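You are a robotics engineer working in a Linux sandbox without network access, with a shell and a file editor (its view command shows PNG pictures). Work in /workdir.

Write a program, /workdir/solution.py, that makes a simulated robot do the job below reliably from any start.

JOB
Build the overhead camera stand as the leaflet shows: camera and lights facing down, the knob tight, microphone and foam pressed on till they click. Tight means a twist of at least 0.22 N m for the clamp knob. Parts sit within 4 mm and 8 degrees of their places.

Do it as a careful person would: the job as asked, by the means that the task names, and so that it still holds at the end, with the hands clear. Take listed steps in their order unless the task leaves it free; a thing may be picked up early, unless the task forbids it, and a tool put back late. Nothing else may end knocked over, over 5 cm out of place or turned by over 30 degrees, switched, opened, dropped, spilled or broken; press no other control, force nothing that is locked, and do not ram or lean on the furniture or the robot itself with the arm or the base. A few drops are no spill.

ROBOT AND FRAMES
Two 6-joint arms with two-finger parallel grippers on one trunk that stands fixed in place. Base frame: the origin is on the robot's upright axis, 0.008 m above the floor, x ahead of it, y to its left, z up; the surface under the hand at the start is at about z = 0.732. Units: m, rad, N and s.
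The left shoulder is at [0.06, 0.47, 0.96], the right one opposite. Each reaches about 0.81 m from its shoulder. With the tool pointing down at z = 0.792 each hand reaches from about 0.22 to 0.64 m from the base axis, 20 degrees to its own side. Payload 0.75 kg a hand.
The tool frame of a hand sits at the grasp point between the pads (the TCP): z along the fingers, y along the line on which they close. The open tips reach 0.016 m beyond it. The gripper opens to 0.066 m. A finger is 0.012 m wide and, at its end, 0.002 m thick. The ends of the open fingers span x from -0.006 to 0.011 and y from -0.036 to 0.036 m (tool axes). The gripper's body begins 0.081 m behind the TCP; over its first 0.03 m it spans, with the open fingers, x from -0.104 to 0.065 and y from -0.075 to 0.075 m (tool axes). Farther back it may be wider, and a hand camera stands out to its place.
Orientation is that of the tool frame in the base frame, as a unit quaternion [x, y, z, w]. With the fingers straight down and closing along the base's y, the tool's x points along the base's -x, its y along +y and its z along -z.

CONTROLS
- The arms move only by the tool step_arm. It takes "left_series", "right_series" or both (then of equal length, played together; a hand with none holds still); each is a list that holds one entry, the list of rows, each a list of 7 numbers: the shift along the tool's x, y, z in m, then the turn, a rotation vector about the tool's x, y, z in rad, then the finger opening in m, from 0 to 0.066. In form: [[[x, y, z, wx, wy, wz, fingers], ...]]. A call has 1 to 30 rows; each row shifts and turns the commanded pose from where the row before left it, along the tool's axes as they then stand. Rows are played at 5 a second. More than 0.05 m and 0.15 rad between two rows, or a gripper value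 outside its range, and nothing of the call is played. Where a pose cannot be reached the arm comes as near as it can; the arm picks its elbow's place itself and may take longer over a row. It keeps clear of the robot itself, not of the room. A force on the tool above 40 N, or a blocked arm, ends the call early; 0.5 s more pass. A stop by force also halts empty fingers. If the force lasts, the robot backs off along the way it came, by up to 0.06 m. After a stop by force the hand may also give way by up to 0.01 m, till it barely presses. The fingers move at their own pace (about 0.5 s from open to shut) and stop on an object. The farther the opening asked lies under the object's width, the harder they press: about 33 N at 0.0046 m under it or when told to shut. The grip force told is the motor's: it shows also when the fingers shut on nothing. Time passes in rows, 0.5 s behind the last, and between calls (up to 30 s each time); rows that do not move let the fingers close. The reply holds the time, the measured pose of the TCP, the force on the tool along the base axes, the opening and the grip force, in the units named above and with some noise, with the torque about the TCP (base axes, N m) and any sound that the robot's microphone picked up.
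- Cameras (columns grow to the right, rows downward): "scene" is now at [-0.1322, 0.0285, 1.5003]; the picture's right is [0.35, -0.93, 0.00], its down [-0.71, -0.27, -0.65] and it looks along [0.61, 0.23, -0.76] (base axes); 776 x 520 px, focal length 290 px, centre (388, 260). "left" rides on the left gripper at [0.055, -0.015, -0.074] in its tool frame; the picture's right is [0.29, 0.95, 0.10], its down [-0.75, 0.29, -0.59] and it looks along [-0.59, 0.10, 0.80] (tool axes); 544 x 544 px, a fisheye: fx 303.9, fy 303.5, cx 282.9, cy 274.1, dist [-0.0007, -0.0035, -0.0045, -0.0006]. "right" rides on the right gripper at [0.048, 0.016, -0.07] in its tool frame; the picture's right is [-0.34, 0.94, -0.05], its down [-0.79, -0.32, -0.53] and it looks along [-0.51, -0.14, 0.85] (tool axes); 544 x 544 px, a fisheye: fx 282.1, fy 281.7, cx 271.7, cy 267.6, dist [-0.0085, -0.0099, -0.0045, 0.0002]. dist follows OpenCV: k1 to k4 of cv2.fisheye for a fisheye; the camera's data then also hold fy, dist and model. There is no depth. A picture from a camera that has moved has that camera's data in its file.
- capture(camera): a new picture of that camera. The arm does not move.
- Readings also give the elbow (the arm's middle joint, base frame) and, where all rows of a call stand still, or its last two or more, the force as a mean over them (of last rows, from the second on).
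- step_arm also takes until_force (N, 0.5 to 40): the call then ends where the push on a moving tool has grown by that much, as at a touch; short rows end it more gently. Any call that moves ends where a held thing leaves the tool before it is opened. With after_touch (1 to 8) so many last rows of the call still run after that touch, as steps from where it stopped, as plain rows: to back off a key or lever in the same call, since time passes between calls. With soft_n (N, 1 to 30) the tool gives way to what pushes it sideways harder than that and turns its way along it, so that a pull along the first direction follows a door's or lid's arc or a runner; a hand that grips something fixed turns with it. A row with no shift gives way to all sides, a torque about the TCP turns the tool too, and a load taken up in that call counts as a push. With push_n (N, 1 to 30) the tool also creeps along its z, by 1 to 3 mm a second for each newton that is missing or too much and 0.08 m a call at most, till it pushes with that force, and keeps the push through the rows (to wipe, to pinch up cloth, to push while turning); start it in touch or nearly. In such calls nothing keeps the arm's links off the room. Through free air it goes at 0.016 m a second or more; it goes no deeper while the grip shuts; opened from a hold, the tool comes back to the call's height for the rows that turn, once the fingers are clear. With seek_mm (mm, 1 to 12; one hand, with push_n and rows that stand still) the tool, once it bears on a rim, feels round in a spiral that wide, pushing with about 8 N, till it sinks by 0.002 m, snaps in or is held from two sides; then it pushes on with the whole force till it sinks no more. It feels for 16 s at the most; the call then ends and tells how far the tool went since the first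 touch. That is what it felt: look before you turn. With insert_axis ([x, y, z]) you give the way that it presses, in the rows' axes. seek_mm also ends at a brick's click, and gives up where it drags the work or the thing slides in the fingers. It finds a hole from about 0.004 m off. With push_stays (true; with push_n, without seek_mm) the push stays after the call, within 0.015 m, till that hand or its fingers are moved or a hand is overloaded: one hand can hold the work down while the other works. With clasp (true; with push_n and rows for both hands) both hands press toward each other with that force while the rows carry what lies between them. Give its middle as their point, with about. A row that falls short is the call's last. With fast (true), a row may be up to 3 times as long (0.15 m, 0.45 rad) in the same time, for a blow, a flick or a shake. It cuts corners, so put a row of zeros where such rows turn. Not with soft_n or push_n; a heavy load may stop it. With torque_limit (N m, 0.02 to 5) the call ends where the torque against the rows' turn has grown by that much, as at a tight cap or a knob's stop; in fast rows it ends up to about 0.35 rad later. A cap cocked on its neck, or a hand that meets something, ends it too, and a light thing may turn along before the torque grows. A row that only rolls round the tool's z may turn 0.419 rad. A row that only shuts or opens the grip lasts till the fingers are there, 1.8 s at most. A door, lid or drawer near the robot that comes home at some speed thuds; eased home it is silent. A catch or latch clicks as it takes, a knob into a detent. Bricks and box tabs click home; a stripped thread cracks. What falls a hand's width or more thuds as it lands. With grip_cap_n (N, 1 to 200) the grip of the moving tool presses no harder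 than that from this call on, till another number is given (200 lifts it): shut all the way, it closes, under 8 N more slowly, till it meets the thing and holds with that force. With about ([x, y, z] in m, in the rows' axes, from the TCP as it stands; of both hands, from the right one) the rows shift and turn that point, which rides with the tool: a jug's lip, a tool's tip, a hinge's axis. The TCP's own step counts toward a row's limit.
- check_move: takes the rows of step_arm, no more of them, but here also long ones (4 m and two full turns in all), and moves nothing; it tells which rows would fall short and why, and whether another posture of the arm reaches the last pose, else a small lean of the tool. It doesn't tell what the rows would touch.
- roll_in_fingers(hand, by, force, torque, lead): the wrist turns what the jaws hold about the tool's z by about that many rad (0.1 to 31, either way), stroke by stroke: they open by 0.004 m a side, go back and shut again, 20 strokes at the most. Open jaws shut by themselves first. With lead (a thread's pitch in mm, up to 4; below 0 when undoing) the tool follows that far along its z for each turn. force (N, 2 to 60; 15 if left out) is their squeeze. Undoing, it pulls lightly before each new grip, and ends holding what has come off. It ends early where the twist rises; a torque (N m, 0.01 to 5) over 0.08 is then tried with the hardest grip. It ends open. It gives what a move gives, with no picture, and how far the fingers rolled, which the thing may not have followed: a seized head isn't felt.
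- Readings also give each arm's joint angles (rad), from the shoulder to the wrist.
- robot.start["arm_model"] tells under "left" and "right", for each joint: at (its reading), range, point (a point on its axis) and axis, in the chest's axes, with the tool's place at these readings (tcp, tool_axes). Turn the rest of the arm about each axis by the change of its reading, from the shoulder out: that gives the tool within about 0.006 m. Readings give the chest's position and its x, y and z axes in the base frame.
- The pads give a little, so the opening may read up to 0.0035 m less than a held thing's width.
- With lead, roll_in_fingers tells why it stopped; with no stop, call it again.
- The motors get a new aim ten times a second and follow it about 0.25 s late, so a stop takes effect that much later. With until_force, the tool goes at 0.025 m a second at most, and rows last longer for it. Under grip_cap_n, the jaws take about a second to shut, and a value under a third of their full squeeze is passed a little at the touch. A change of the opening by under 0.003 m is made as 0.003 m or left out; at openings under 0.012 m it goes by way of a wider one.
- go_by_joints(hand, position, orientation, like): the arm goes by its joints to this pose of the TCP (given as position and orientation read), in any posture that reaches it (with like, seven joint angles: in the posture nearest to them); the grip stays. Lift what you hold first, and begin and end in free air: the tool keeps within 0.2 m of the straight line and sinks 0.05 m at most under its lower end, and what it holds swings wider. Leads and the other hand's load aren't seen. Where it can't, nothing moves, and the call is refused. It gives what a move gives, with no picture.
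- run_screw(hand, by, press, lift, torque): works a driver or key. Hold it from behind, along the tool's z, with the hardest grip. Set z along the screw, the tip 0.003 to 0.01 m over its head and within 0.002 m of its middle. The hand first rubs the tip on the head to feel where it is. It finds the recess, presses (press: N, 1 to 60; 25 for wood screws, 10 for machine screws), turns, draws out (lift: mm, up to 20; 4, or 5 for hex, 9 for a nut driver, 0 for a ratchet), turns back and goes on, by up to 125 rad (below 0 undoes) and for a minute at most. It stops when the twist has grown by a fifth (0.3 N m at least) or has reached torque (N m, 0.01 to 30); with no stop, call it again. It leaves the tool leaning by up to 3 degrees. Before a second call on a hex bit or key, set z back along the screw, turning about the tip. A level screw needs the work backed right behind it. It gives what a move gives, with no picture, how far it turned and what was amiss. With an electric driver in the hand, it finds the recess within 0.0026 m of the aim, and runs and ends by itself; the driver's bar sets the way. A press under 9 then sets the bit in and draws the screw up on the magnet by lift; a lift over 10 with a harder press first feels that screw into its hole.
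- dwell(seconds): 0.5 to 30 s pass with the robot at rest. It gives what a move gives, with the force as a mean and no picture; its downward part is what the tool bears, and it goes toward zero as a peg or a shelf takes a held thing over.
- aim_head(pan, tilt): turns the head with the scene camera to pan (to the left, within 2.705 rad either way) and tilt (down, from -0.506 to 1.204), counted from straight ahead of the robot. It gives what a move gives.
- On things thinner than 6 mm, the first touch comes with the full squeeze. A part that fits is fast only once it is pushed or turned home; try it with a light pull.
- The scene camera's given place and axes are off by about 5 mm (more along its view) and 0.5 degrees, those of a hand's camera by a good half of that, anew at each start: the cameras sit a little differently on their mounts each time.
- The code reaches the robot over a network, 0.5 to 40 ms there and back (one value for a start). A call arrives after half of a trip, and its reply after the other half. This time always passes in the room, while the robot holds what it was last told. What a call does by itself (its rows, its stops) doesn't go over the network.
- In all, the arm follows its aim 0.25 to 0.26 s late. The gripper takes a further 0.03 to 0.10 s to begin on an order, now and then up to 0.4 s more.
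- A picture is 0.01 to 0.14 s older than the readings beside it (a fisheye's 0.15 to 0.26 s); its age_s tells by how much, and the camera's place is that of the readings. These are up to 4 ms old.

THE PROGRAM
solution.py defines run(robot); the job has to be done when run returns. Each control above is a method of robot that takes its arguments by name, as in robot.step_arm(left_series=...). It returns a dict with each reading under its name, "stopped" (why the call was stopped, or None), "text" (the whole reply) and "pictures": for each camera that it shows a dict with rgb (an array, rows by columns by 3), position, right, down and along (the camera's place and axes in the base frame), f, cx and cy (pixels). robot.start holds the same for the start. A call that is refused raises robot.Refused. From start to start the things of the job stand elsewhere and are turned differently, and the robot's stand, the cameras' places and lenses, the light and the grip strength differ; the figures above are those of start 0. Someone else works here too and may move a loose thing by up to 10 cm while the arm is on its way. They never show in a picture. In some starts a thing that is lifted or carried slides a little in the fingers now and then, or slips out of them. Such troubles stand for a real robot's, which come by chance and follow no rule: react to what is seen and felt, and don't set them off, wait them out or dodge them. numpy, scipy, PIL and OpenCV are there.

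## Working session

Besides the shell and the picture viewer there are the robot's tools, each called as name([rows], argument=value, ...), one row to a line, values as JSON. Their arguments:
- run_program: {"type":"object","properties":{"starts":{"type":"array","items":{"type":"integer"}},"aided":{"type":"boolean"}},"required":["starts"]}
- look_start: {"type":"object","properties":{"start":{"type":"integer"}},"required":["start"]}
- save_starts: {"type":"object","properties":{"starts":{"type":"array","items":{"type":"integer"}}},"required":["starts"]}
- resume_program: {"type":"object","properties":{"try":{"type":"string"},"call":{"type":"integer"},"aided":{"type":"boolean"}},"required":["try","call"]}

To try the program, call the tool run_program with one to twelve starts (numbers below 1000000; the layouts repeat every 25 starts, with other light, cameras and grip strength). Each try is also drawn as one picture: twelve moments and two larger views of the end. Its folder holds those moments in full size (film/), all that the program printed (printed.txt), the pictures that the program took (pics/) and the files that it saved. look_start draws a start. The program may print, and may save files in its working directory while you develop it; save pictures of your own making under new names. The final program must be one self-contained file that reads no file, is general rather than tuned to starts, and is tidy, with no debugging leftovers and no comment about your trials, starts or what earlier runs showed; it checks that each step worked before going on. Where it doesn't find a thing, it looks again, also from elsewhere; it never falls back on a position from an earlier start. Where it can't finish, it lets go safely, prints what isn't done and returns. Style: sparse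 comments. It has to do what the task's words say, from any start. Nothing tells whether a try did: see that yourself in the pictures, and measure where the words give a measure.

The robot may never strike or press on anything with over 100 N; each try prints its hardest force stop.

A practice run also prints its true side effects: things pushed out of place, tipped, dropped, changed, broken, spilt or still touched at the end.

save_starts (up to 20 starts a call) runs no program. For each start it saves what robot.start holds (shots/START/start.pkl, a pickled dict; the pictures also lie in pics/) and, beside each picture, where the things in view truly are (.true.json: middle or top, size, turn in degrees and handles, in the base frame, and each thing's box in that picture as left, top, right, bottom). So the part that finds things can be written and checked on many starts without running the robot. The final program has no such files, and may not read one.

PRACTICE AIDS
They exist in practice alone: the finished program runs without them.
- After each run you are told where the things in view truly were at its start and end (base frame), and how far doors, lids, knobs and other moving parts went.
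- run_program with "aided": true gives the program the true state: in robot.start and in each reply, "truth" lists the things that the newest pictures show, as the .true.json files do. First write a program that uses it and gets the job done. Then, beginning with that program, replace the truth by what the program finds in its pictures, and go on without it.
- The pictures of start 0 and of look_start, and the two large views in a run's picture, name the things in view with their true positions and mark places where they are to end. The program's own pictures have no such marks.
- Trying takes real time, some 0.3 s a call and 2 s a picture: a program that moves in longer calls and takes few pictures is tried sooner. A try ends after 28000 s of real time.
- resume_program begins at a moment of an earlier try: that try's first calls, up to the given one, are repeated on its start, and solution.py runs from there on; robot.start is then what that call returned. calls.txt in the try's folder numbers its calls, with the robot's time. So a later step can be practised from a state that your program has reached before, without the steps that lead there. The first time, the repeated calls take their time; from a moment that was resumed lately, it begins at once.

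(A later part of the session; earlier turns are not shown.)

View /workdir/tmp/a.png

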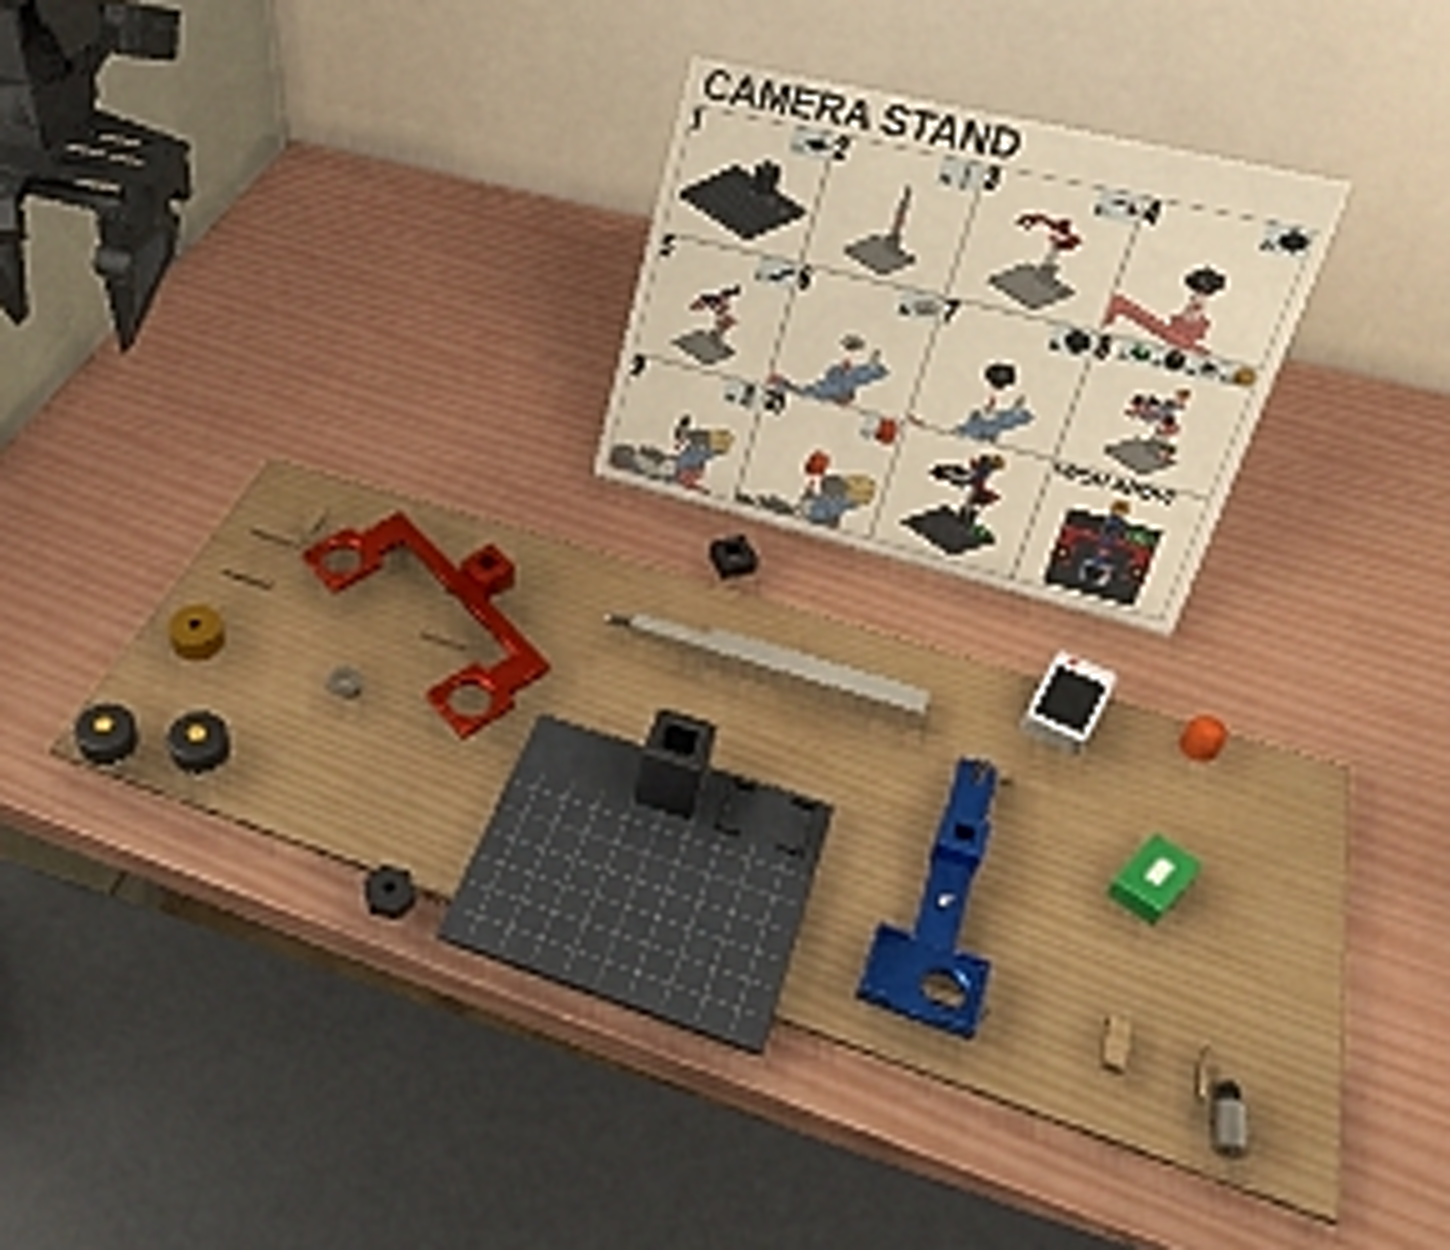

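```bash
cd /workdir; python3 - <<'E'
import json,collections
D=collections.defaultdict(list)
for i in range(25):
    seen={}
    for c in ('scene','left','right'):
        t=json.load(open(f'/workdir/shots/{i}/pics/000_{c}.true.json'))
        for x in t['things']:
            seen[(x['name'],tuple(x.get('centre',[])))]=x
    for (n,c),x in seen.items(): D[n].append((i,x))
for n,l in D.items():
    print(n,len(l))
    if n in('stand base','post','lamp yoke','boom','camera stand leaflet','camera stand board'):
        print('   ',' '.join(f"{i}:({x['centre'][0]:.2f},{x['centre'][1]:.2f},y{x['yaw']:.0f},t{x['tilt']})" for i,x in l))
    elif 'tilt' in l[0][1]:
        print('   ',' '.join(f"{i}:t{x['tilt']}" for i,x in l if x['tilt']>2))
        import numpy as np
        c=np.array([x['centre'] for i,x in l]);print('    range',c.min(0),c.max(0))
E
python3 - <<'E'
import pickle,cv2,numpy as np
ims=[]
for i in range(25):
    s=pickle.load(open(f'/workdir/shots/{i}/start.pkl','rb'))
    p=s['pictures']['scene']
    ys,xs=np.meshgrid(np.arange(0.6,-0.6,-0.0025),np.arange(0.9,0.15,-0.0025))
    P=np.stack([xs,ys,0*xs+0.755],-1)-p['position']
    z=P@p['along'];u=P@p['right']/z*p['f']+p['cx'];v=P@p['down']/z*p['f']+p['cy']
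    im=cv2.remap(p['rgb'],u.astype('f'),v.astype('f'),cv2.INTER_CUBIC)[...,::-1].copy()
    cv2.putText(im,str(i),(5,20),0,0.7,(0,255,255),2)
    ims.append(im)
cv2.imwrite('/workdir/tmp/m1.png',np.vstack([np.hstack(ims[1+r*3:4+r*3]) for r in range(4)]))
cv2.imwrite('/workdir/tmp/m2.png',np.vstack([np.hstack(ims[13+r*3:16+r*3]) for r in range(4)]))
E
```

```text
stand base 25
    0:(0.35,0.09,y-92,t1) 1:(0.46,0.03,y146,t0) 2:(0.43,0.05,y-96,t0) 3:(0.48,-0.04,y-105,t0) 4:(0.43,0.04,y-91,t0) 5:(0.49,0.02,y-95,t0) 6:(0.50,0.04,y-86,t0) 7:(0.40,0.12,y-149,t0) 8:(0.43,0.14,y-88,t0) 9:(0.47,0.00,y-96,t0) 10:(0.43,-0.03,y-175,t0) 11:(0.40,-0.01,y-97,t0) 12:(0.38,0.11,y-94,t0) 13:(0.37,-0.02,y-97,t0) 14:(0.42,0.08,y-82,t0) 15:(0.39,0.08,y-97,t0) 16:(0.40,0.07,y-79,t0) 17:(0.46,0.06,y-95,t0) 18:(0.44,0.15,y-86,t0) 19:(0.47,-0.02,y-98,t0) 20:(0.49,-0.03,y-94,t0) 21:(0.38,0.09,y-89,t0) 22:(0.46,0.10,y-1,t0) 23:(0.39,0.01,y-94,t0) 24:(0.41,-0.08,y78,t0)
post 25
    0:(0.53,0.06,y-45,t90) 1:(0.62,0.03,y-36,t90) 2:(0.57,0.07,y59,t90) 3:(0.65,-0.08,y-54,t90) 4:(0.57,0.01,y-47,t90) 5:(0.64,0.00,y76,t90) 6:(0.65,0.06,y-65,t90) 7:(0.58,0.11,y-63,t90) 8:(0.59,0.12,y-52,t90) 9:(0.61,-0.02,y-69,t90) 10:(0.59,-0.02,y-39,t90) 11:(0.54,-0.04,y-67,t90) 12:(0.53,0.08,y-54,t90) 13:(0.55,-0.03,y41,t90) 14:(0.56,0.08,y-77,t90) 15:(0.52,0.10,y-77,t90) 16:(0.55,0.05,y-49,t90) 17:(0.61,0.02,y53,t90) 18:(0.58,0.15,y-79,t90) 19:(0.61,-0.03,y45,t90) 20:(0.63,-0.05,y59,t90) 21:(0.53,0.06,y-43,t90) 22:(0.58,0.06,y-56,t90) 23:(0.51,-0.03,y-63,t90) 24:(0.55,-0.13,y37,t90)
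lamp yoke 25
    0:(0.51,0.28,y-124,t3) 1:(0.65,0.28,y71,t0) 2:(0.55,0.28,y120,t6) 3:(0.70,0.27,y-28,t3) 4:(0.64,0.35,y15,t7) 5:(0.64,0.31,y-38,t6) 6:(0.61,0.37,y117,t3) 7:(0.51,0.45,y111,t4) 8:(0.56,0.33,y168,t6) 9:(0.61,0.21,y-88,t0) 10:(0.66,0.29,y-178,t6) 11:(0.56,0.24,y-94,t0) 12:(0.50,0.38,y77,t0) 13:(0.65,0.30,y97,t8) 14:(0.58,0.36,y-32,t4) 15:(0.47,0.38,y-58,t0) 16:(0.54,0.34,y-121,t5) 17:(0.62,0.31,y-95,t0) 18:(0.56,0.51,y-71,t0) 19:(0.62,0.30,y102,t3) 20:(0.65,0.21,y88,t0) 21:(0.57,0.39,y-146,t0) 22:(0.61,0.41,y101,t6) 23:(0.55,0.25,y-96,t0) 24:(0.58,0.15,y-97,t0)
spacer block 25
    22:t17
    range [ 0.303 -0.237  0.737] [0.634 0.393 0.765]
boom 25
    0:(0.40,-0.08,y-93,t0) 1:(0.49,-0.14,y-89,t0) 2:(0.37,-0.09,y-80,t9) 3:(0.39,-0.38,y-151,t0) 4:(0.47,-0.13,y-83,t3) 5:(0.48,-0.12,y70,t3) 6:(0.48,-0.14,y-80,t3) 7:(0.45,-0.05,y-88,t0) 8:(0.47,-0.06,y-88,t0) 9:(0.57,-0.18,y87,t4) 10:(0.48,-0.27,y139,t3) 11:(0.37,-0.39,y-89,t0) 12:(0.33,-0.24,y-8,t7) 13:(0.42,-0.17,y-84,t0) 14:(0.39,-0.10,y-85,t3) 15:(0.51,-0.28,y-175,t0) 16:(0.45,-0.30,y17,t0) 17:(0.43,-0.29,y85,t0) 18:(0.47,-0.01,y86,t0) 19:(0.48,-0.16,y79,t0) 20:(0.45,-0.22,y103,t3) 21:(0.45,-0.09,y-86,t0) 22:(0.49,-0.10,y-92,t0) 23:(0.35,-0.22,y-71,t9) 24:(0.56,-0.42,y6,t0)
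washer 25
    
    range [0.389 0.125 0.747] [0.55  0.38  0.766]
counterweight 25
    4:t13 7:t13 8:t15 13:t19 21:t14 23:t15
    range [0.275 0.124 0.744] [0.64  0.446 0.767]
camera 25
    0:t13 1:t13 2:t13 3:t13 4:t13 5:t12 6:t13 7:t13 8:t13 10:t13 11:t13 12:t13 13:t13 14:t12 15:t13 16:t3 17:t17 18:t13 19:t13 20:t13 21:t13 22:t19 23:t13 24:t6
    range [ 0.308 -0.408  0.751] [ 0.628 -0.099  0.772]
puck light 50
    4:t20 8:t94 11:t22 12:t22 13:t94 14:t94 21:t22 22:t21
    range [ 0.253 -0.098  0.75 ] [0.679 0.502 0.772]
spare battery 25
    1:t14 3:t10 5:t9 19:t15
    range [ 0.303 -0.366  0.747] [ 0.695 -0.073  0.767]
clamp knob 25
    11:t47 23:t47
    range [0.28  0.022 0.742] [0.631 0.519 0.767]
microphone 25
    0:t91 1:t91 2:t91 3:t91 4:t90 5:t91 6:t91 7:t91 8:t90 9:t91 10:t91 11:t91 12:t90 13:t91 14:t90 15:t91 16:t91 17:t90 18:t91 19:t91 20:t91 21:t91 22:t91 23:t90 24:t90
    range [ 0.306 -0.403  0.743] [ 0.656 -0.048  0.767]
foam windshield 25
    1:t90 11:t90 23:t161
    range [ 0.265 -0.414  0.744] [0.648 0.041 0.77 ]
painting t-shirt 2
camera stand board 23
    1:(0.55,0.04,y-98,t0) 2:(0.47,0.08,y-86,t0) 3:(0.54,-0.04,y-97,t0) 4:(0.48,0.04,y-91,t0) 5:(0.54,0.02,y-95,t0) 6:(0.54,0.05,y-89,t0) 7:(0.47,0.12,y-86,t0) 8:(0.48,0.12,y-88,t0) 9:(0.52,-0.00,y-96,t0) 10:(0.50,-0.03,y-92,t0) 11:(0.46,-0.02,y-94,t0) 13:(0.46,-0.00,y-96,t0) 14:(0.46,0.06,y-91,t0) 15:(0.43,0.09,y-88,t0) 16:(0.45,0.06,y-88,t0) 17:(0.52,0.06,y-95,t0) 18:(0.48,0.16,y-85,t0) 19:(0.52,0.00,y-92,t0) 20:(0.53,-0.04,y-98,t0) 21:(0.45,0.07,y-86,t0) 22:(0.51,0.07,y-92,t0) 23:(0.44,-0.01,y-96,t0) 24:(0.47,-0.10,y-97,t0)
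camera stand leaflet 4
    6:(0.84,0.14,y-85,t0) 8:(0.78,0.03,y-90,t0) 15:(0.72,-0.01,y-90,t0) 23:(0.76,-0.06,y-101,t0)
```

View /workdir/tmp/m1.png

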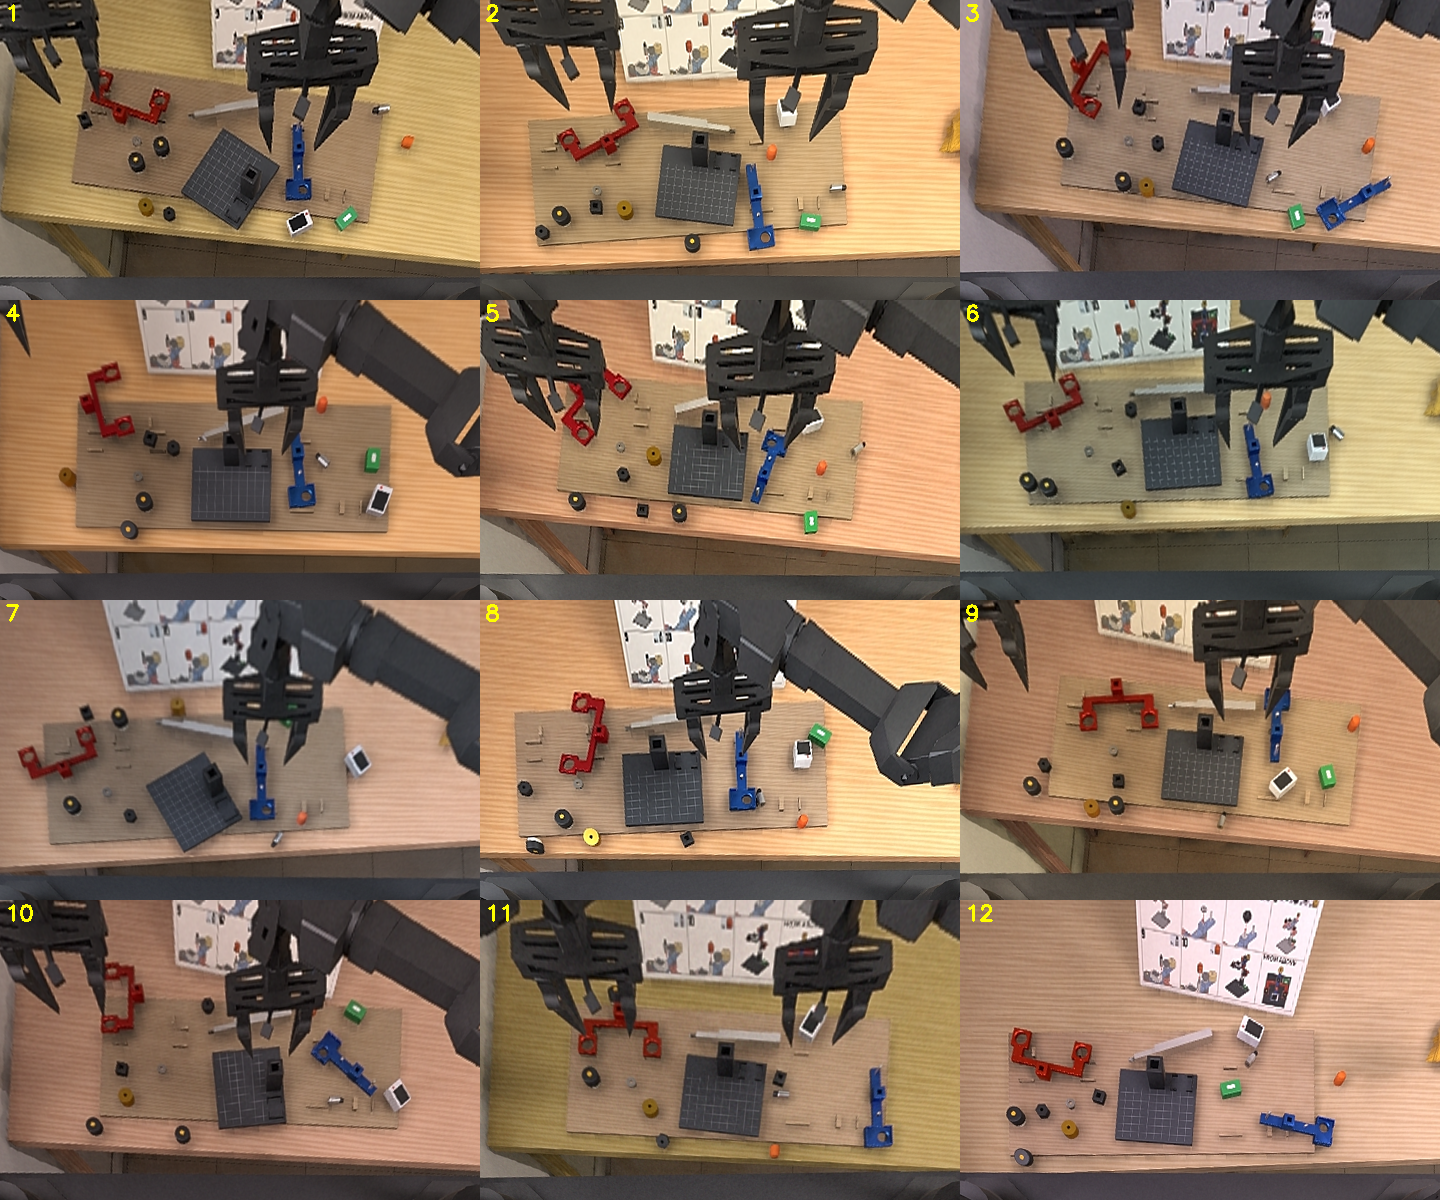

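View /workdir/tmp/m2.png

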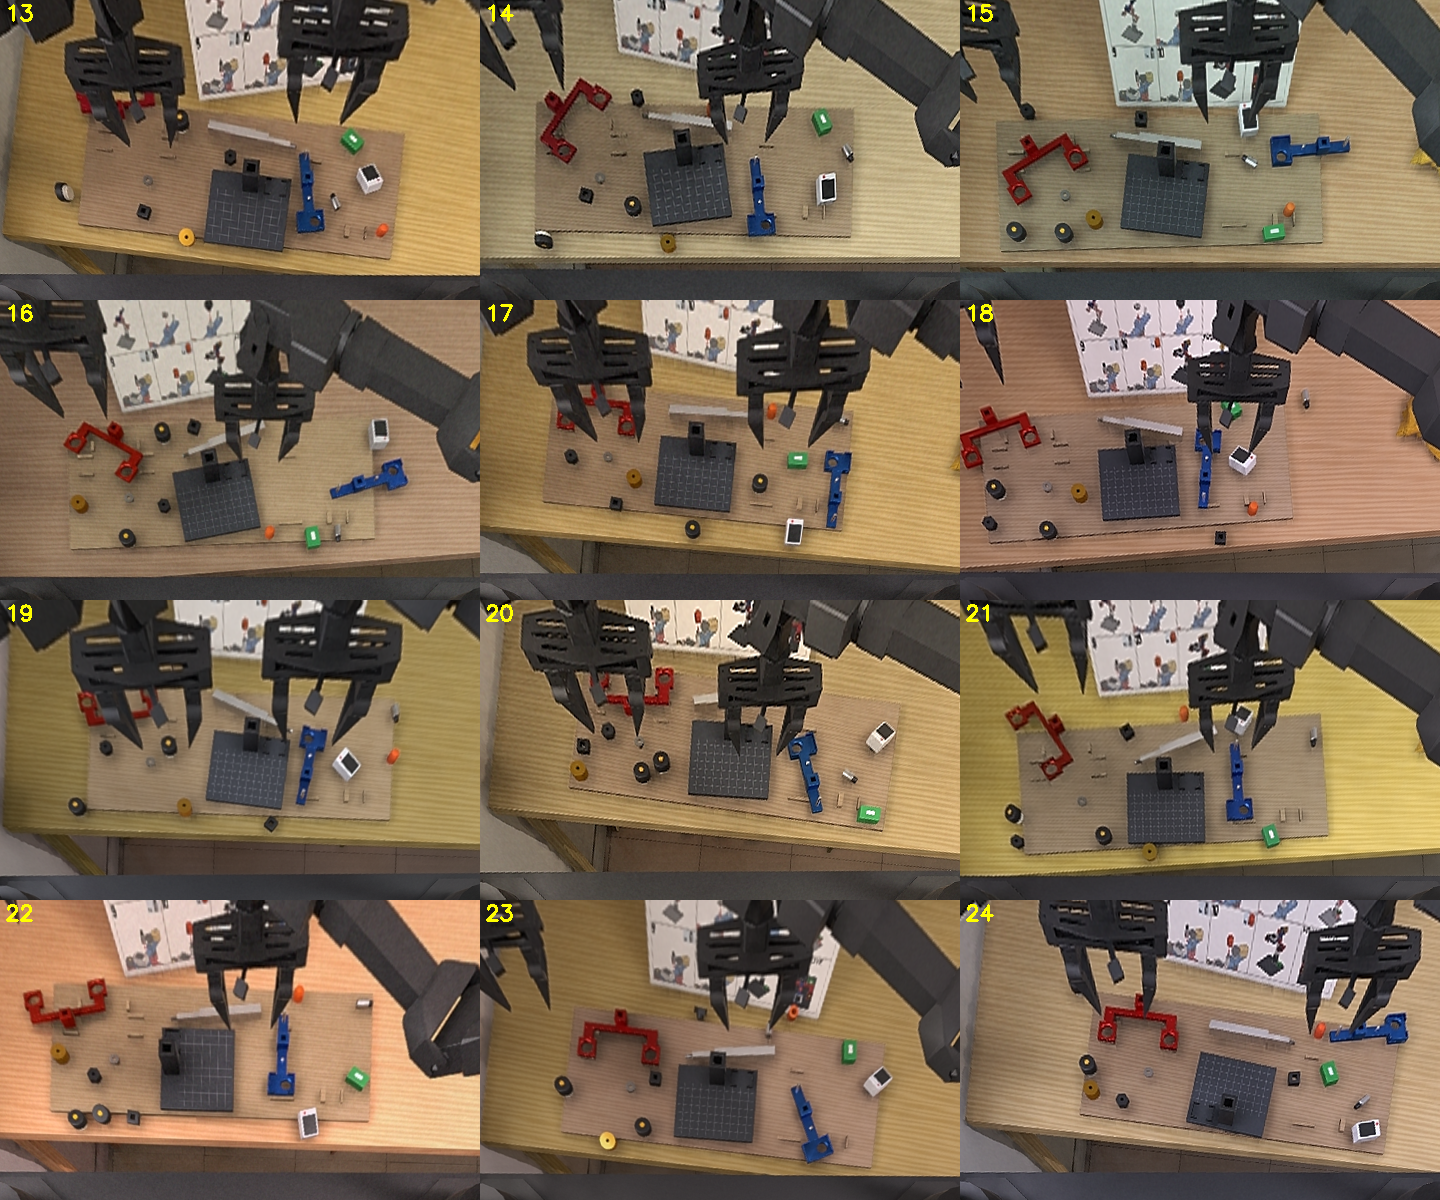

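```bash
cd /workdir; mkdir -p dev; cat > dev/x0.py <<'E'
import numpy as np, cv2, time, pickle
from scipy.spatial.transform import Rotation as Rot

def T_(R=None,p=None):
    T=np.eye(4)
    if R is not None: T[:3,:3]=R
    if p is not None: T[:3,3]=p
    return T
def rv(v): return Rot.from_rotvec(v).as_matrix()
def rz(a): return rv([0,0,a])
def ry(a): return rv([0,a,0])
def rx(a): return rv([a,0,0])
DOWN=np.diag([-1.,1,-1])
def pose(r,h): return T_(Rot.from_quat(r[h+'_orientation']).as_matrix(),r[h+'_position'])
class X:
    def __init__(s,robot):
        s.r=robot; s.last=robot.start
        s.cmd={h:pose(s.last,h) for h in('left','right')}
        s.w={'left':0.066,'right':0.066}
        s.log=[]
    def rows(s,A,B,w,ds=0.04,da=0.12):
        d=B[:3,3]-A[:3,3]; r=Rot.from_matrix(A[:3,:3].T@B[:3,:3]).as_rotvec()
        n=max(1,int(np.ceil(max(np.linalg.norm(d)/ds,np.linalg.norm(r)/da))))
        return [list((A[:3,:3]@rv(r*i/n)).T@d/n)+list(r/n)+[w] for i in range(n)]
    def go(s,h,B,w=None,hold=0,**k):
        if w is not None: s.w[h]=w
        rows=s.rows(s.cmd[h],B,s.w[h])+[[0]*6+[s.w[h]]]*hold
        for i in range(0,len(rows),30):
            t=time.time()
            s.last=s.r.step_arm(**{h+'_series':[[[float(v) for v in r] for r in rows[i:i+30]]]},**k)
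        s.cmd[h]=B.copy()
        P=pose(s.last,h)
        print(h,'go',B[:3,3].round(3),'err mm',((P[:3,3]-B[:3,3])*1000).round(1),'deg',np.degrees(Rot.from_matrix(P[:3,:3]@B[:3,:3].T).as_rotvec()).round(2),s.last['stopped'],s.last[h+'_wrist_force'],list(s.last['pictures']),round(time.time()-t,2))
        return s.last
    def cap(s,c,tag=''):
        t=time.time()
        r=s.r.capture(camera=c)
        s.log.append((tag,c,{k:v for k,v in r.items()},{k:v for k,v in s.last.items() if k!='pictures'}))
        print('cap',len(s.log)-1,tag,c,round(time.time()-t,2))
        return r
    def save(s):
        pickle.dump(s.log,open('log.pkl','wb'))
E
cat > dev/e1.py <<'E'
def run(robot):
    x=X(robot)
    r=x.go('right',x.cmd['right']); print(r['text']); print(r.keys())
    for i in range(3): x.go('right',x.cmd['right'])
    x.go('right',T_(rz(0.6)@DOWN,[0.42,-0.1,0.95]))
    for i in range(3): x.go('right',x.cmd['right'])
    r=x.cap('right'); print(r['text']); print(r.keys())
    for y,z in ((-0.06,0.93),(0.05,0.93),(0.15,0.93),(0.15,0.85),(0.05,0.85),(-0.06,0.85),(-0.13,0.83)):
        x.go('right',T_(rz(0.3)@ry(-0.55)@DOWN,[0.60+(z-0.85)*0.6,y,z-0.02]),hold=2)
        x.cap('right','leaf')
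    x.cap('scene')
    x.go('right',T_(rz(0.6)@DOWN,[0.42,-0.3,0.95]))
    x.save()
E
cat dev/x0.py dev/e1.py > solution.py
```

```text
(no output)
```

run_program(starts=[0], aided=true)

```text
start 0: the program ran to its end; ended at 20 s after 25 calls; force stops 0; side effects: none; picture: runs/004_start0/film.png
truly, at the start (base frame, m): stand base middle [0.346, 0.091, 0.772], turned -92.0 degrees; post middle [0.531, 0.058, 0.75], turned -45.0 degrees; lamp yoke middle [0.506, 0.28, 0.756], turned -124.0 degrees; spacer block middle [0.634, 0.101, 0.739], turned -54.0 degrees; boom middle [0.399, -0.083, 0.762], turned -93.0 degrees; washer middle [0.42, 0.317, 0.748], turned -105.0 degrees; counterweight middle [0.424, 0.431, 0.749], turned -122.0 degrees; camera middle [0.561, -0.136, 0.754], turned -13.0 degrees; puck light middle [0.334, 0.382, 0.753], turned -172.0 degrees; puck light middle [0.319, 0.441, 0.753], turned 180.0 degrees; spare battery middle [0.446, -0.198, 0.749], turned -25.0 degrees; clamp knob middle [0.28, 0.228, 0.742], turned 5.0 degrees; microphone middle [0.306, -0.243, 0.749], turned 2.0 degrees; foam windshield middle [0.567, -0.221, 0.752], turned 4.0 degrees; painting t-shirt middle [0.501, -0.675, 0.758], its own corners (two of the hem, then the upper outer ends) [[0.518, -0.684, 0.733], [0.486, -0.624, 0.733], [0.466, -0.587, 0.737], [0.564, -0.751, 0.733]], the middle of its top edge [0.505, -0.56, 0.733], 24% lying open
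truly, at the end (base frame, m): stand base middle [0.346, 0.091, 0.772], turned -92.0 degrees; post middle [0.531, 0.058, 0.75], turned -45.0 degrees; lamp yoke middle [0.506, 0.28, 0.756], turned -124.0 degrees; spacer block middle [0.634, 0.101, 0.739], turned -54.0 degrees; boom middle [0.399, -0.083, 0.762], turned -93.0 degrees; washer middle [0.42, 0.317, 0.748], turned -105.0 degrees; counterweight middle [0.424, 0.431, 0.749], turned -122.0 degrees; camera middle [0.561, -0.136, 0.754], turned -13.0 degrees; puck light middle [0.334, 0.382, 0.753], turned -172.0 degrees; puck light middle [0.319, 0.441, 0.753], turned 180.0 degrees; spare battery middle [0.446, -0.198, 0.749], turned -25.0 degrees; clamp knob middle [0.28, 0.228, 0.742], turned 5.0 degrees; microphone middle [0.306, -0.243, 0.749], turned 2.0 degrees; foam windshield middle [0.567, -0.221, 0.752], turned 4.0 degrees; painting t-shirt middle [0.501, -0.675, 0.758], its own corners (two of the hem, then the upper outer ends) [[0.518, -0.684, 0.733], [0.486, -0.624, 0.733], [0.466, -0.587, 0.737], [0.564, -0.751, 0.733]], the middle of its top edge [0.505, -0.56, 0.733], 24% lying open
[[1.0, 0.0, 0.0], [0.0, 1.0, 0.0], [0.0, 0.0, 1.0]]
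head pan, tilt: [0.363, 0.86]
dict_keys(['stopped', 'text', 'time_s', 'left_position', 'left_orientation', 'left_wrist_force', 'left_mean force', 'left_ft_torque', 'left_width', 'left_grip_force', 'left_joint angles', 'left_elbow', 'right_position', 'right_orientation', 'right_wrist_force', 'right_mean force', 'right_ft_torque', 'right_width', 'right_grip_force', 'right_joint angles', 'right_elbow', "right joints allow a turn about the tool's z of", 'chest position', 'chest axes', 'head pan, tilt', 'truth', 'pictures'])
right go [ 0.394 -0.605  0.942] err mm [ 0.6 -0.1  0. ] deg [-0.   -0.11 -0.  ] None [1.5, -1.6, 0.3] [] 0.51
right go [ 0.394 -0.605  0.942] err mm [ 0.6 -0.1  0. ] deg [-0.   -0.11 -0.  ] None [1.5, -0.9, 0.9] [] 0.51
right go [ 0.394 -0.605  0.942] err mm [ 0.6 -0.1  0. ] deg [-0.   -0.11 -0.  ] None [0.8, -1.1, 0.8] [] 0.47
right go [ 0.42 -0.1   0.95] err mm [ 0.2 -6.8 -4.9] deg [-1.27 -0.15  0.17] None [-5.4, -3.6, -0.2] [] 1.98
right go [ 0.42 -0.1   0.95] err mm [ 0.8 -6.2 -5.1] deg [-1.27 -0.15  0.17] None [-4.4, -4.8, -1.1] [] 0.79
right go [ 0.42 -0.1   0.95] err mm [ 0.8 -6.2 -5.1] deg [-1.27 -0.15  0.17] None [-4.3, -5.2, -0.6] [] 0.5
right go [ 0.42 -0.1   0.95] err mm [ 0.8 -6.2 -5.1] deg [-1.27 -0.15  0.17] None [-5.0, -4.1, -1.3] [] 0.5
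cap 0  right 1.07
taken
dict_keys(['stopped', 'text', 'taken', 'truth', 'pictures'])
right go [ 0.648 -0.06   0.91 ] err mm [-65.1 -11.    3.7] deg [-5.44  8.64  5.08] None [-2.0, -1.7, 0.4] [] 1.22
cap 1 leaf right 1.04
right go [0.648 0.05  0.91 ] err mm [ -63.6 -120.2    3.1] deg [-5.25  8.31  5.01] None [0.4, 0.6, 1.5] [] 0.49
cap 2 leaf right 0.94
right go [0.648 0.15  0.91 ] err mm [ -63.6 -220.1    0.7] deg [-5.27  8.42  5.02] None [-0.4, 0.2, 0.4] [] 0.52
cap 3 leaf right 1.18
right go [0.6  0.15 0.83] err mm [ -77.1 -231.7   -1.5] deg [-6.06  9.25  4.84] None [6.0, 4.1, -1.5] [] 1.16
cap 4 leaf right 0.94
right go [0.6  0.05 0.83] err mm [ -67.5 -231.5   11.4] deg [-5.6   9.24  4.47] None [4.5, 3.3, -0.8] [] 1.04
cap 5 leaf right 1.02
right go [ 0.6  -0.06  0.83] err mm [ -60.8 -228.3   20.9] deg [-5.05  9.3   4.64] None [4.6, 1.6, -1.4] [] 1.08
cap 6 leaf right 0.94
right go [ 0.588 -0.13   0.81 ] err mm [ -56.3 -228.1   28. ] deg [-4.66  9.13  4.61] None [4.4, 1.2, -1.6] [] 0.94
cap 7 leaf right 1.36
cap 8  scene 0.78
right go [ 0.42 -0.3   0.95] err mm [ -21.9 -226.4   65. ] deg [-3.79  9.16  4.56] None [0.2, 0.3, -1.9] [] 1.38
```

```bash
cd /workdir/runs/004_start0; ls . pics film; head -40 printed.txt; cat calls.txt | cut -c1-300; python3 -c "
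import pickle
L=pickle.load(open('log.pkl','rb'))
print(L[1][3]['text'])
print(L[2][3]['text'])
print(L[1][2]['truth'])
"
```

```text
.:
calls.txt
film
film.png
log.pkl
pics
printed.txt
solution.py

film:
00_0s.png
01_0s.png
02_6s.png
03_6s.png
04_12s.png
05_12s.png
06_18s.png
07_18s.png
08_18s.png
09_18s.png
10_20s.png
11_20s.png

pics:
000_left.json
000_left.png
000_right.json
000_right.png
000_scene.json
000_scene.png
010_right.json
010_right.png
012_right.json
012_right.png
014_right.json
014_right.png
017_right.json
017_right.png
019_right.json
019_right.png
021_right.json
021_right.png
023_right.json
023_right.png
026_right.json
026_right.png
027_scene.json
027_scene.png
right go [ 0.394 -0.605  0.942] err mm [ 0.6 -0.1  0. ] deg [-0.   -0.11 -0.  ] None [2.3, -0.5, -0.3] [] 0.58
time_s: 0.8
left_position: [0.4008, 0.4499, 1.0308]
left_orientation: [0.001, 1.0, 0.001, -0.009]
left_wrist_force: [0.6, 0.0, -0.7]
left_mean force: [-0.11, 0.17, 0.41]
left_ft_torque: [0.02, 0.06, 0.0]
left_width: 0.066
left_grip_force: 0.0
left_joint angles: [0.059, -0.042, 0.0, 1.719, -0.002, 1.484, 0.058]
left_elbow: [0.107, 0.4671, 1.262]
right_position: [0.3949, -0.6054, 0.9419]
right_orientation: [0.002, 1.0, 0.004, -0.011]
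right_wrist_force: [2.3, -0.5, -0.3]
right_mean force: [1.22, -0.6, 0.5]
right_ft_torque: [0.06, 0.06, -0.01]
right_width: 0.066
right_grip_force: 0.1
right_joint angles: [-0.384, 0.094, 0.0, 1.857, -0.002, 1.215, -0.38]
right_elbow: [0.1409, -0.5032, 1.2531]
right joints allow a turn about the tool's z of: [3.316, -2.618]
chest position: [0.0001, 0.0001, 0.9599]
chest axes: [[1.0, 0.0, 0.0], [0.0, 1.0, 0.0], [0.0, 0.0, 1.0]]
head pan, tilt: [0.363, 0.86]
dict_keys(['stopped', 'text', 'time_s', 'left_position', 'left_orientation', 'left_wrist_force', 'left_mean force', 'left_ft_torque', 'left_width', 'left_grip_force', 'left_joint angles', 'left_elbow', 'right_position', 'right_orientation', 'right_wrist_force', 'right_mean force', 'right_ft_torque', 'right_width', 'right_grip_force', 'right_joint angles', 'right_elbow', "right joints allow a turn about the tool's z of", 'chest position', 'chest axes', 'head pan, tilt', 'truth', 'pictures'])
right go [ 0.394 -0.605  0.942] err mm [ 0.6 -0.1  0. ] deg [-0.   -0.11 -0.  ] None [1.5, -1.6, 0.3] [] 0.51
right go [ 0.394 -0.605  0.942] err mm [ 0.6 -0.1  0. ] deg [-0.   -0.11 -0.  ] None [1.5, -0.9, 0.9] [] 0.51
right go [ 0.394 -0.605  0.942] err mm [ 0.6 -0.1  0. ] deg [-0.   -0.11 -0.  ] None [0.8, -1.1, 0.8] [] 0.47
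right go [ 0.42 -0.1   0.95] err mm [ 0.2 -6.8 -4.9] deg [-1.27 -0.15  0.17] None [-5.4, -3.6, -0.2] [] 1.98
right go [ 0.42 -0.1   0.95] err mm [ 0.8 -6.2 -5.1] deg [-1.27 -0.15  0.17] None [-4.4, -4.8, -1.1] [] 0.79
right go [ 0.42 -0.1   0.95] err mm [ 0.8 -6.2 -5.1] deg [-1.27 -0.15  0.17] None [-4.3, -5.2, -0.6] [] 0.5
right go [ 0.42 -0.1   0.95] err mm [ 0.8 -6.2 -5.1] deg [-1.27 -0.15  0.17] None [-5.0, -4.1, -1.3] [] 0.5
cap 0  right 1.07
taken
dict_keys(['stopped', 'text', 'taken', 'truth', 'pictures'])
right go [ 0.648 -0.06   0.91 ] err mm [-65.1 -11.    3.7] deg [-5.44  8.64  5.08] None [-2.0, -1.7, 0.4] [] 1.22
cap 1 leaf right 1.04
right go [0.648 0.05  0.91 ] err mm [ -63.6 -120.2    3.1] deg [-5.25  8.31  5.01] None [0.4, 0.6, 1.5] [] 0.49
cap 2 leaf right 0.94
right go [0.648 0.15  0.91 ] err mm [ -63.6 -220.1    0.7] deg [-5.27  8.42  5.02] None [-0.4, 0.2, 0.4] [] 0.52
1 0.8 s step_arm
2 1.5 s step_arm
3 2.3 s step_arm
4 3.0 s step_arm
5 6.2 s step_arm
6 6.9 s step_arm
7 7.7 s step_arm
8 8.4 s step_arm
9 8.4 s capture
10 10.2 s step_arm
11 10.3 s capture
12 11.0 s step_arm
13 11.1 s capture
14 11.8 s step_arm
15 11.8 s capture
16 13.6 s step_arm
17 13.6 s capture
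18 15.2 s step_arm
19 15.2 s capture
20 16.8 s step_arm
21 16.8 s capture
22 18.2 s step_arm
23 18.2 s capture
24 18.2 s capture
25 20.4 s step_arm
time_s: 10.2
left_position: [0.4008, 0.4499, 1.0308]
left_orientation: [0.001, 1.0, 0.001, -0.009]
left_wrist_force: [-0.5, 0.2, 0.2]
left_ft_torque: [-0.01, 0.04, -0.02]
left_width: 0.066
left_grip_force: 0.1
left_joint angles: [0.059, -0.042, 0.0, 1.719, -0.002, 1.484, 0.058]
left_elbow: [0.107, 0.4671, 1.262]
right_position: [0.5829, -0.071, 0.9137]
right_orientation: [-0.195, 0.963, 0.018, 0.187]
right_wrist_force: [-2.0, -1.7, 0.4]
right_ft_torque: [0.05, -0.04, 0.07]
right_width: 0.066
right_grip_force: 0.1
right_joint angles: [0.695, 1.108, 0.0, 0.265, -0.145, 1.419, 0.29]
right_elbow: [0.2869, -0.2809, 1.0412]
right hand out of reach, approached as far as the arm can: row 5 (row 5: the arm is stretched; short by 0.03 m and 0.07 rad)
right joints allow a turn about the tool's z of: [2.618, -3.316]
chest position: [0.0001, 0.0001, 0.9599]
chest axes: [[1.0, 0.0, 0.0], [0.0, 1.0, 0.0], [0.0, 0.0, 1.0]]
head pan, tilt: [0.363, 0.86]
time_s: 11.0
left_position: [0.4008, 0.4499, 1.0308]
left_orientation: [0.001, 1.0, 0.001, -0.009]
left_wrist_force: [0.4, -0.2, -0.1]
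left_ft_torque: [-0.02, 0.04, -0.05]
left_width: 0.066
left_grip_force: 0.1
left_joint angles: [0.059, -0.042, 0.0, 1.719, -0.002, 1.484, 0.058]
left_elbow: [0.107, 0.4671, 1.262]
right_position: [0.5844, -0.0702, 0.9131]
right_orientation: [-0.194, 0.962, 0.019, 0.19]
right_wrist_force: [0.4, 0.6, 1.5]
right_ft_torque: [-0.03, 0.06, 0.03]
right_width: 0.066
right_grip_force: 0.0
right_joint angles: [0.695, 1.138, 0.0, 0.209, -0.145, 1.44, 0.288]
right_elbow: [0.288, -0.2801, 1.0321]
right hand out of reach, approached as far as the arm can: row 1 (row 1: the arm is stretched; short by 0.035 m and 0.0 rad)
right joints allow a turn about the tool's z of: [2.618, -3.316]
chest position: [0.0001, 0.0001, 0.9599]
chest axes: [[1.0, 0.0, 0.0], [0.0, 1.0, 0.0], [0.0, 0.0, 1.0]]
head pan, tilt: [0.363, 0.86]
[{'name': 'stand base', 'centre': [0.346, 0.091, 0.772], 'size': [0.195, 0.176, 0.066], 'yaw': -92.0, 'tilt': 1, 'foot_top_z': [0.737, 0.807]}, {'name': 'post', 'centre': [0.531, 0.058, 0.75], 'size': [0.02, 0.02, 0.218], 'yaw': -45.0, 'tilt': 90, 'foot_top_z': [0.74, 0.759]}, {'name': 'lamp yoke', 'centre': [0.506, 0.28, 0.756], 'size': [0.199, 0.108, 0.021], 'yaw': -124.0, 'tilt': 3, 'foot_top_z': [0.74, 0.773]}, {'name': 'spacer block', 'centre': [0.634, 0.101, 0.739], 'size': [0.027, 0.027, 0.014], 'yaw': -54.0, 'tilt': 0, 'foot_top_z': [0.732, 0.746]}, {'name': 'boom', 'centre': [0.399, -0.083, 0.762], 'size': [0.064, 0.189, 0.031], 'yaw': -93.0, 'tilt': 0, 'foot_top_z': [0.747, 0.778]}, {'name': 'washer', 'centre': [0.42, 0.317, 0.748], 'size': [0.023, 0.023, 0.003], 'yaw': -105.0, 'tilt': 0, 'foot_top_z': [0.747, 0.75]}, {'name': 'counterweight', 'centre': [0.424, 0.431, 0.749], 'size': [0.037, 0.037, 0.018], 'yaw': -122.0, 'tilt': 0, 'foot_top_z': [0.74, 0.757]}, {'name':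 'camera', 'centre': [0.561, -0.136, 0.754], 'size': [0.057, 0.039, 0.03], 'yaw': -13.0, 'tilt': 13, 'foot_top_z': [0.733, 0.775]}, {'name': 'puck light', 'centre': [0.334, 0.382, 0.753], 'size': [0.039, 0.039, 0.027], 'yaw': -172.0, 'tilt': 0, 'foot_top_z': [0.74, 0.767]}, {'name': 'puck light', 'centre': [0.319, 0.441, 0.753], 'size': [0.039, 0.039, 0.027], 'yaw': 180.0, 'tilt': 0, 'foot_top_z': [0.74, 0.767]}, {'name': 'spare battery', 'centre': [0.446, -0.198, 0.749], 'size': [0.049, 0.031, 0.018], 'yaw': -25.0, 'tilt': 0, 'foot_top_z': [0.74, 0.757]}, {'name': 'clamp knob', 'centre': [0.28, 0.228, 0.742], 'size': [0.033, 0.033, 0.02], 'yaw': 5.0, 'tilt': 0, 'foot_top_z': [0.732, 0.752]}, {'name': 'microphone', 'centre': [0.306, -0.243, 0.749], 'size': [0.018, 0.018, 0.038], 'yaw': 2.0, 'tilt': 91, 'foot_top_z': [0.74, 0.757]}, {'name': 'foam windshield', 'centre': [0.567, -0.221, 0.752], 'size': [0.023, 0.023, 0.024], 'yaw': 4.0, 'tilt': 0, 'foot_top_z': [0.74, 0.764]}, {'name': 'camera stand leaflet', 'centre': [0.776, 0.007, 0.866], 'size': [0.426, 0.195, 0.269], 'yaw': -93.0, 'tilt': 0, 'foot_top_z': [0.732, 1.001]}, {'name': 'camera stand board', 'centre': [0.445, 0.084, 0.74], 'size': [0.781, 0.312, 0.017], 'yaw': -92.0, 'tilt': 0, 'foot_top_z': [0.732, 0.749]}]
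```

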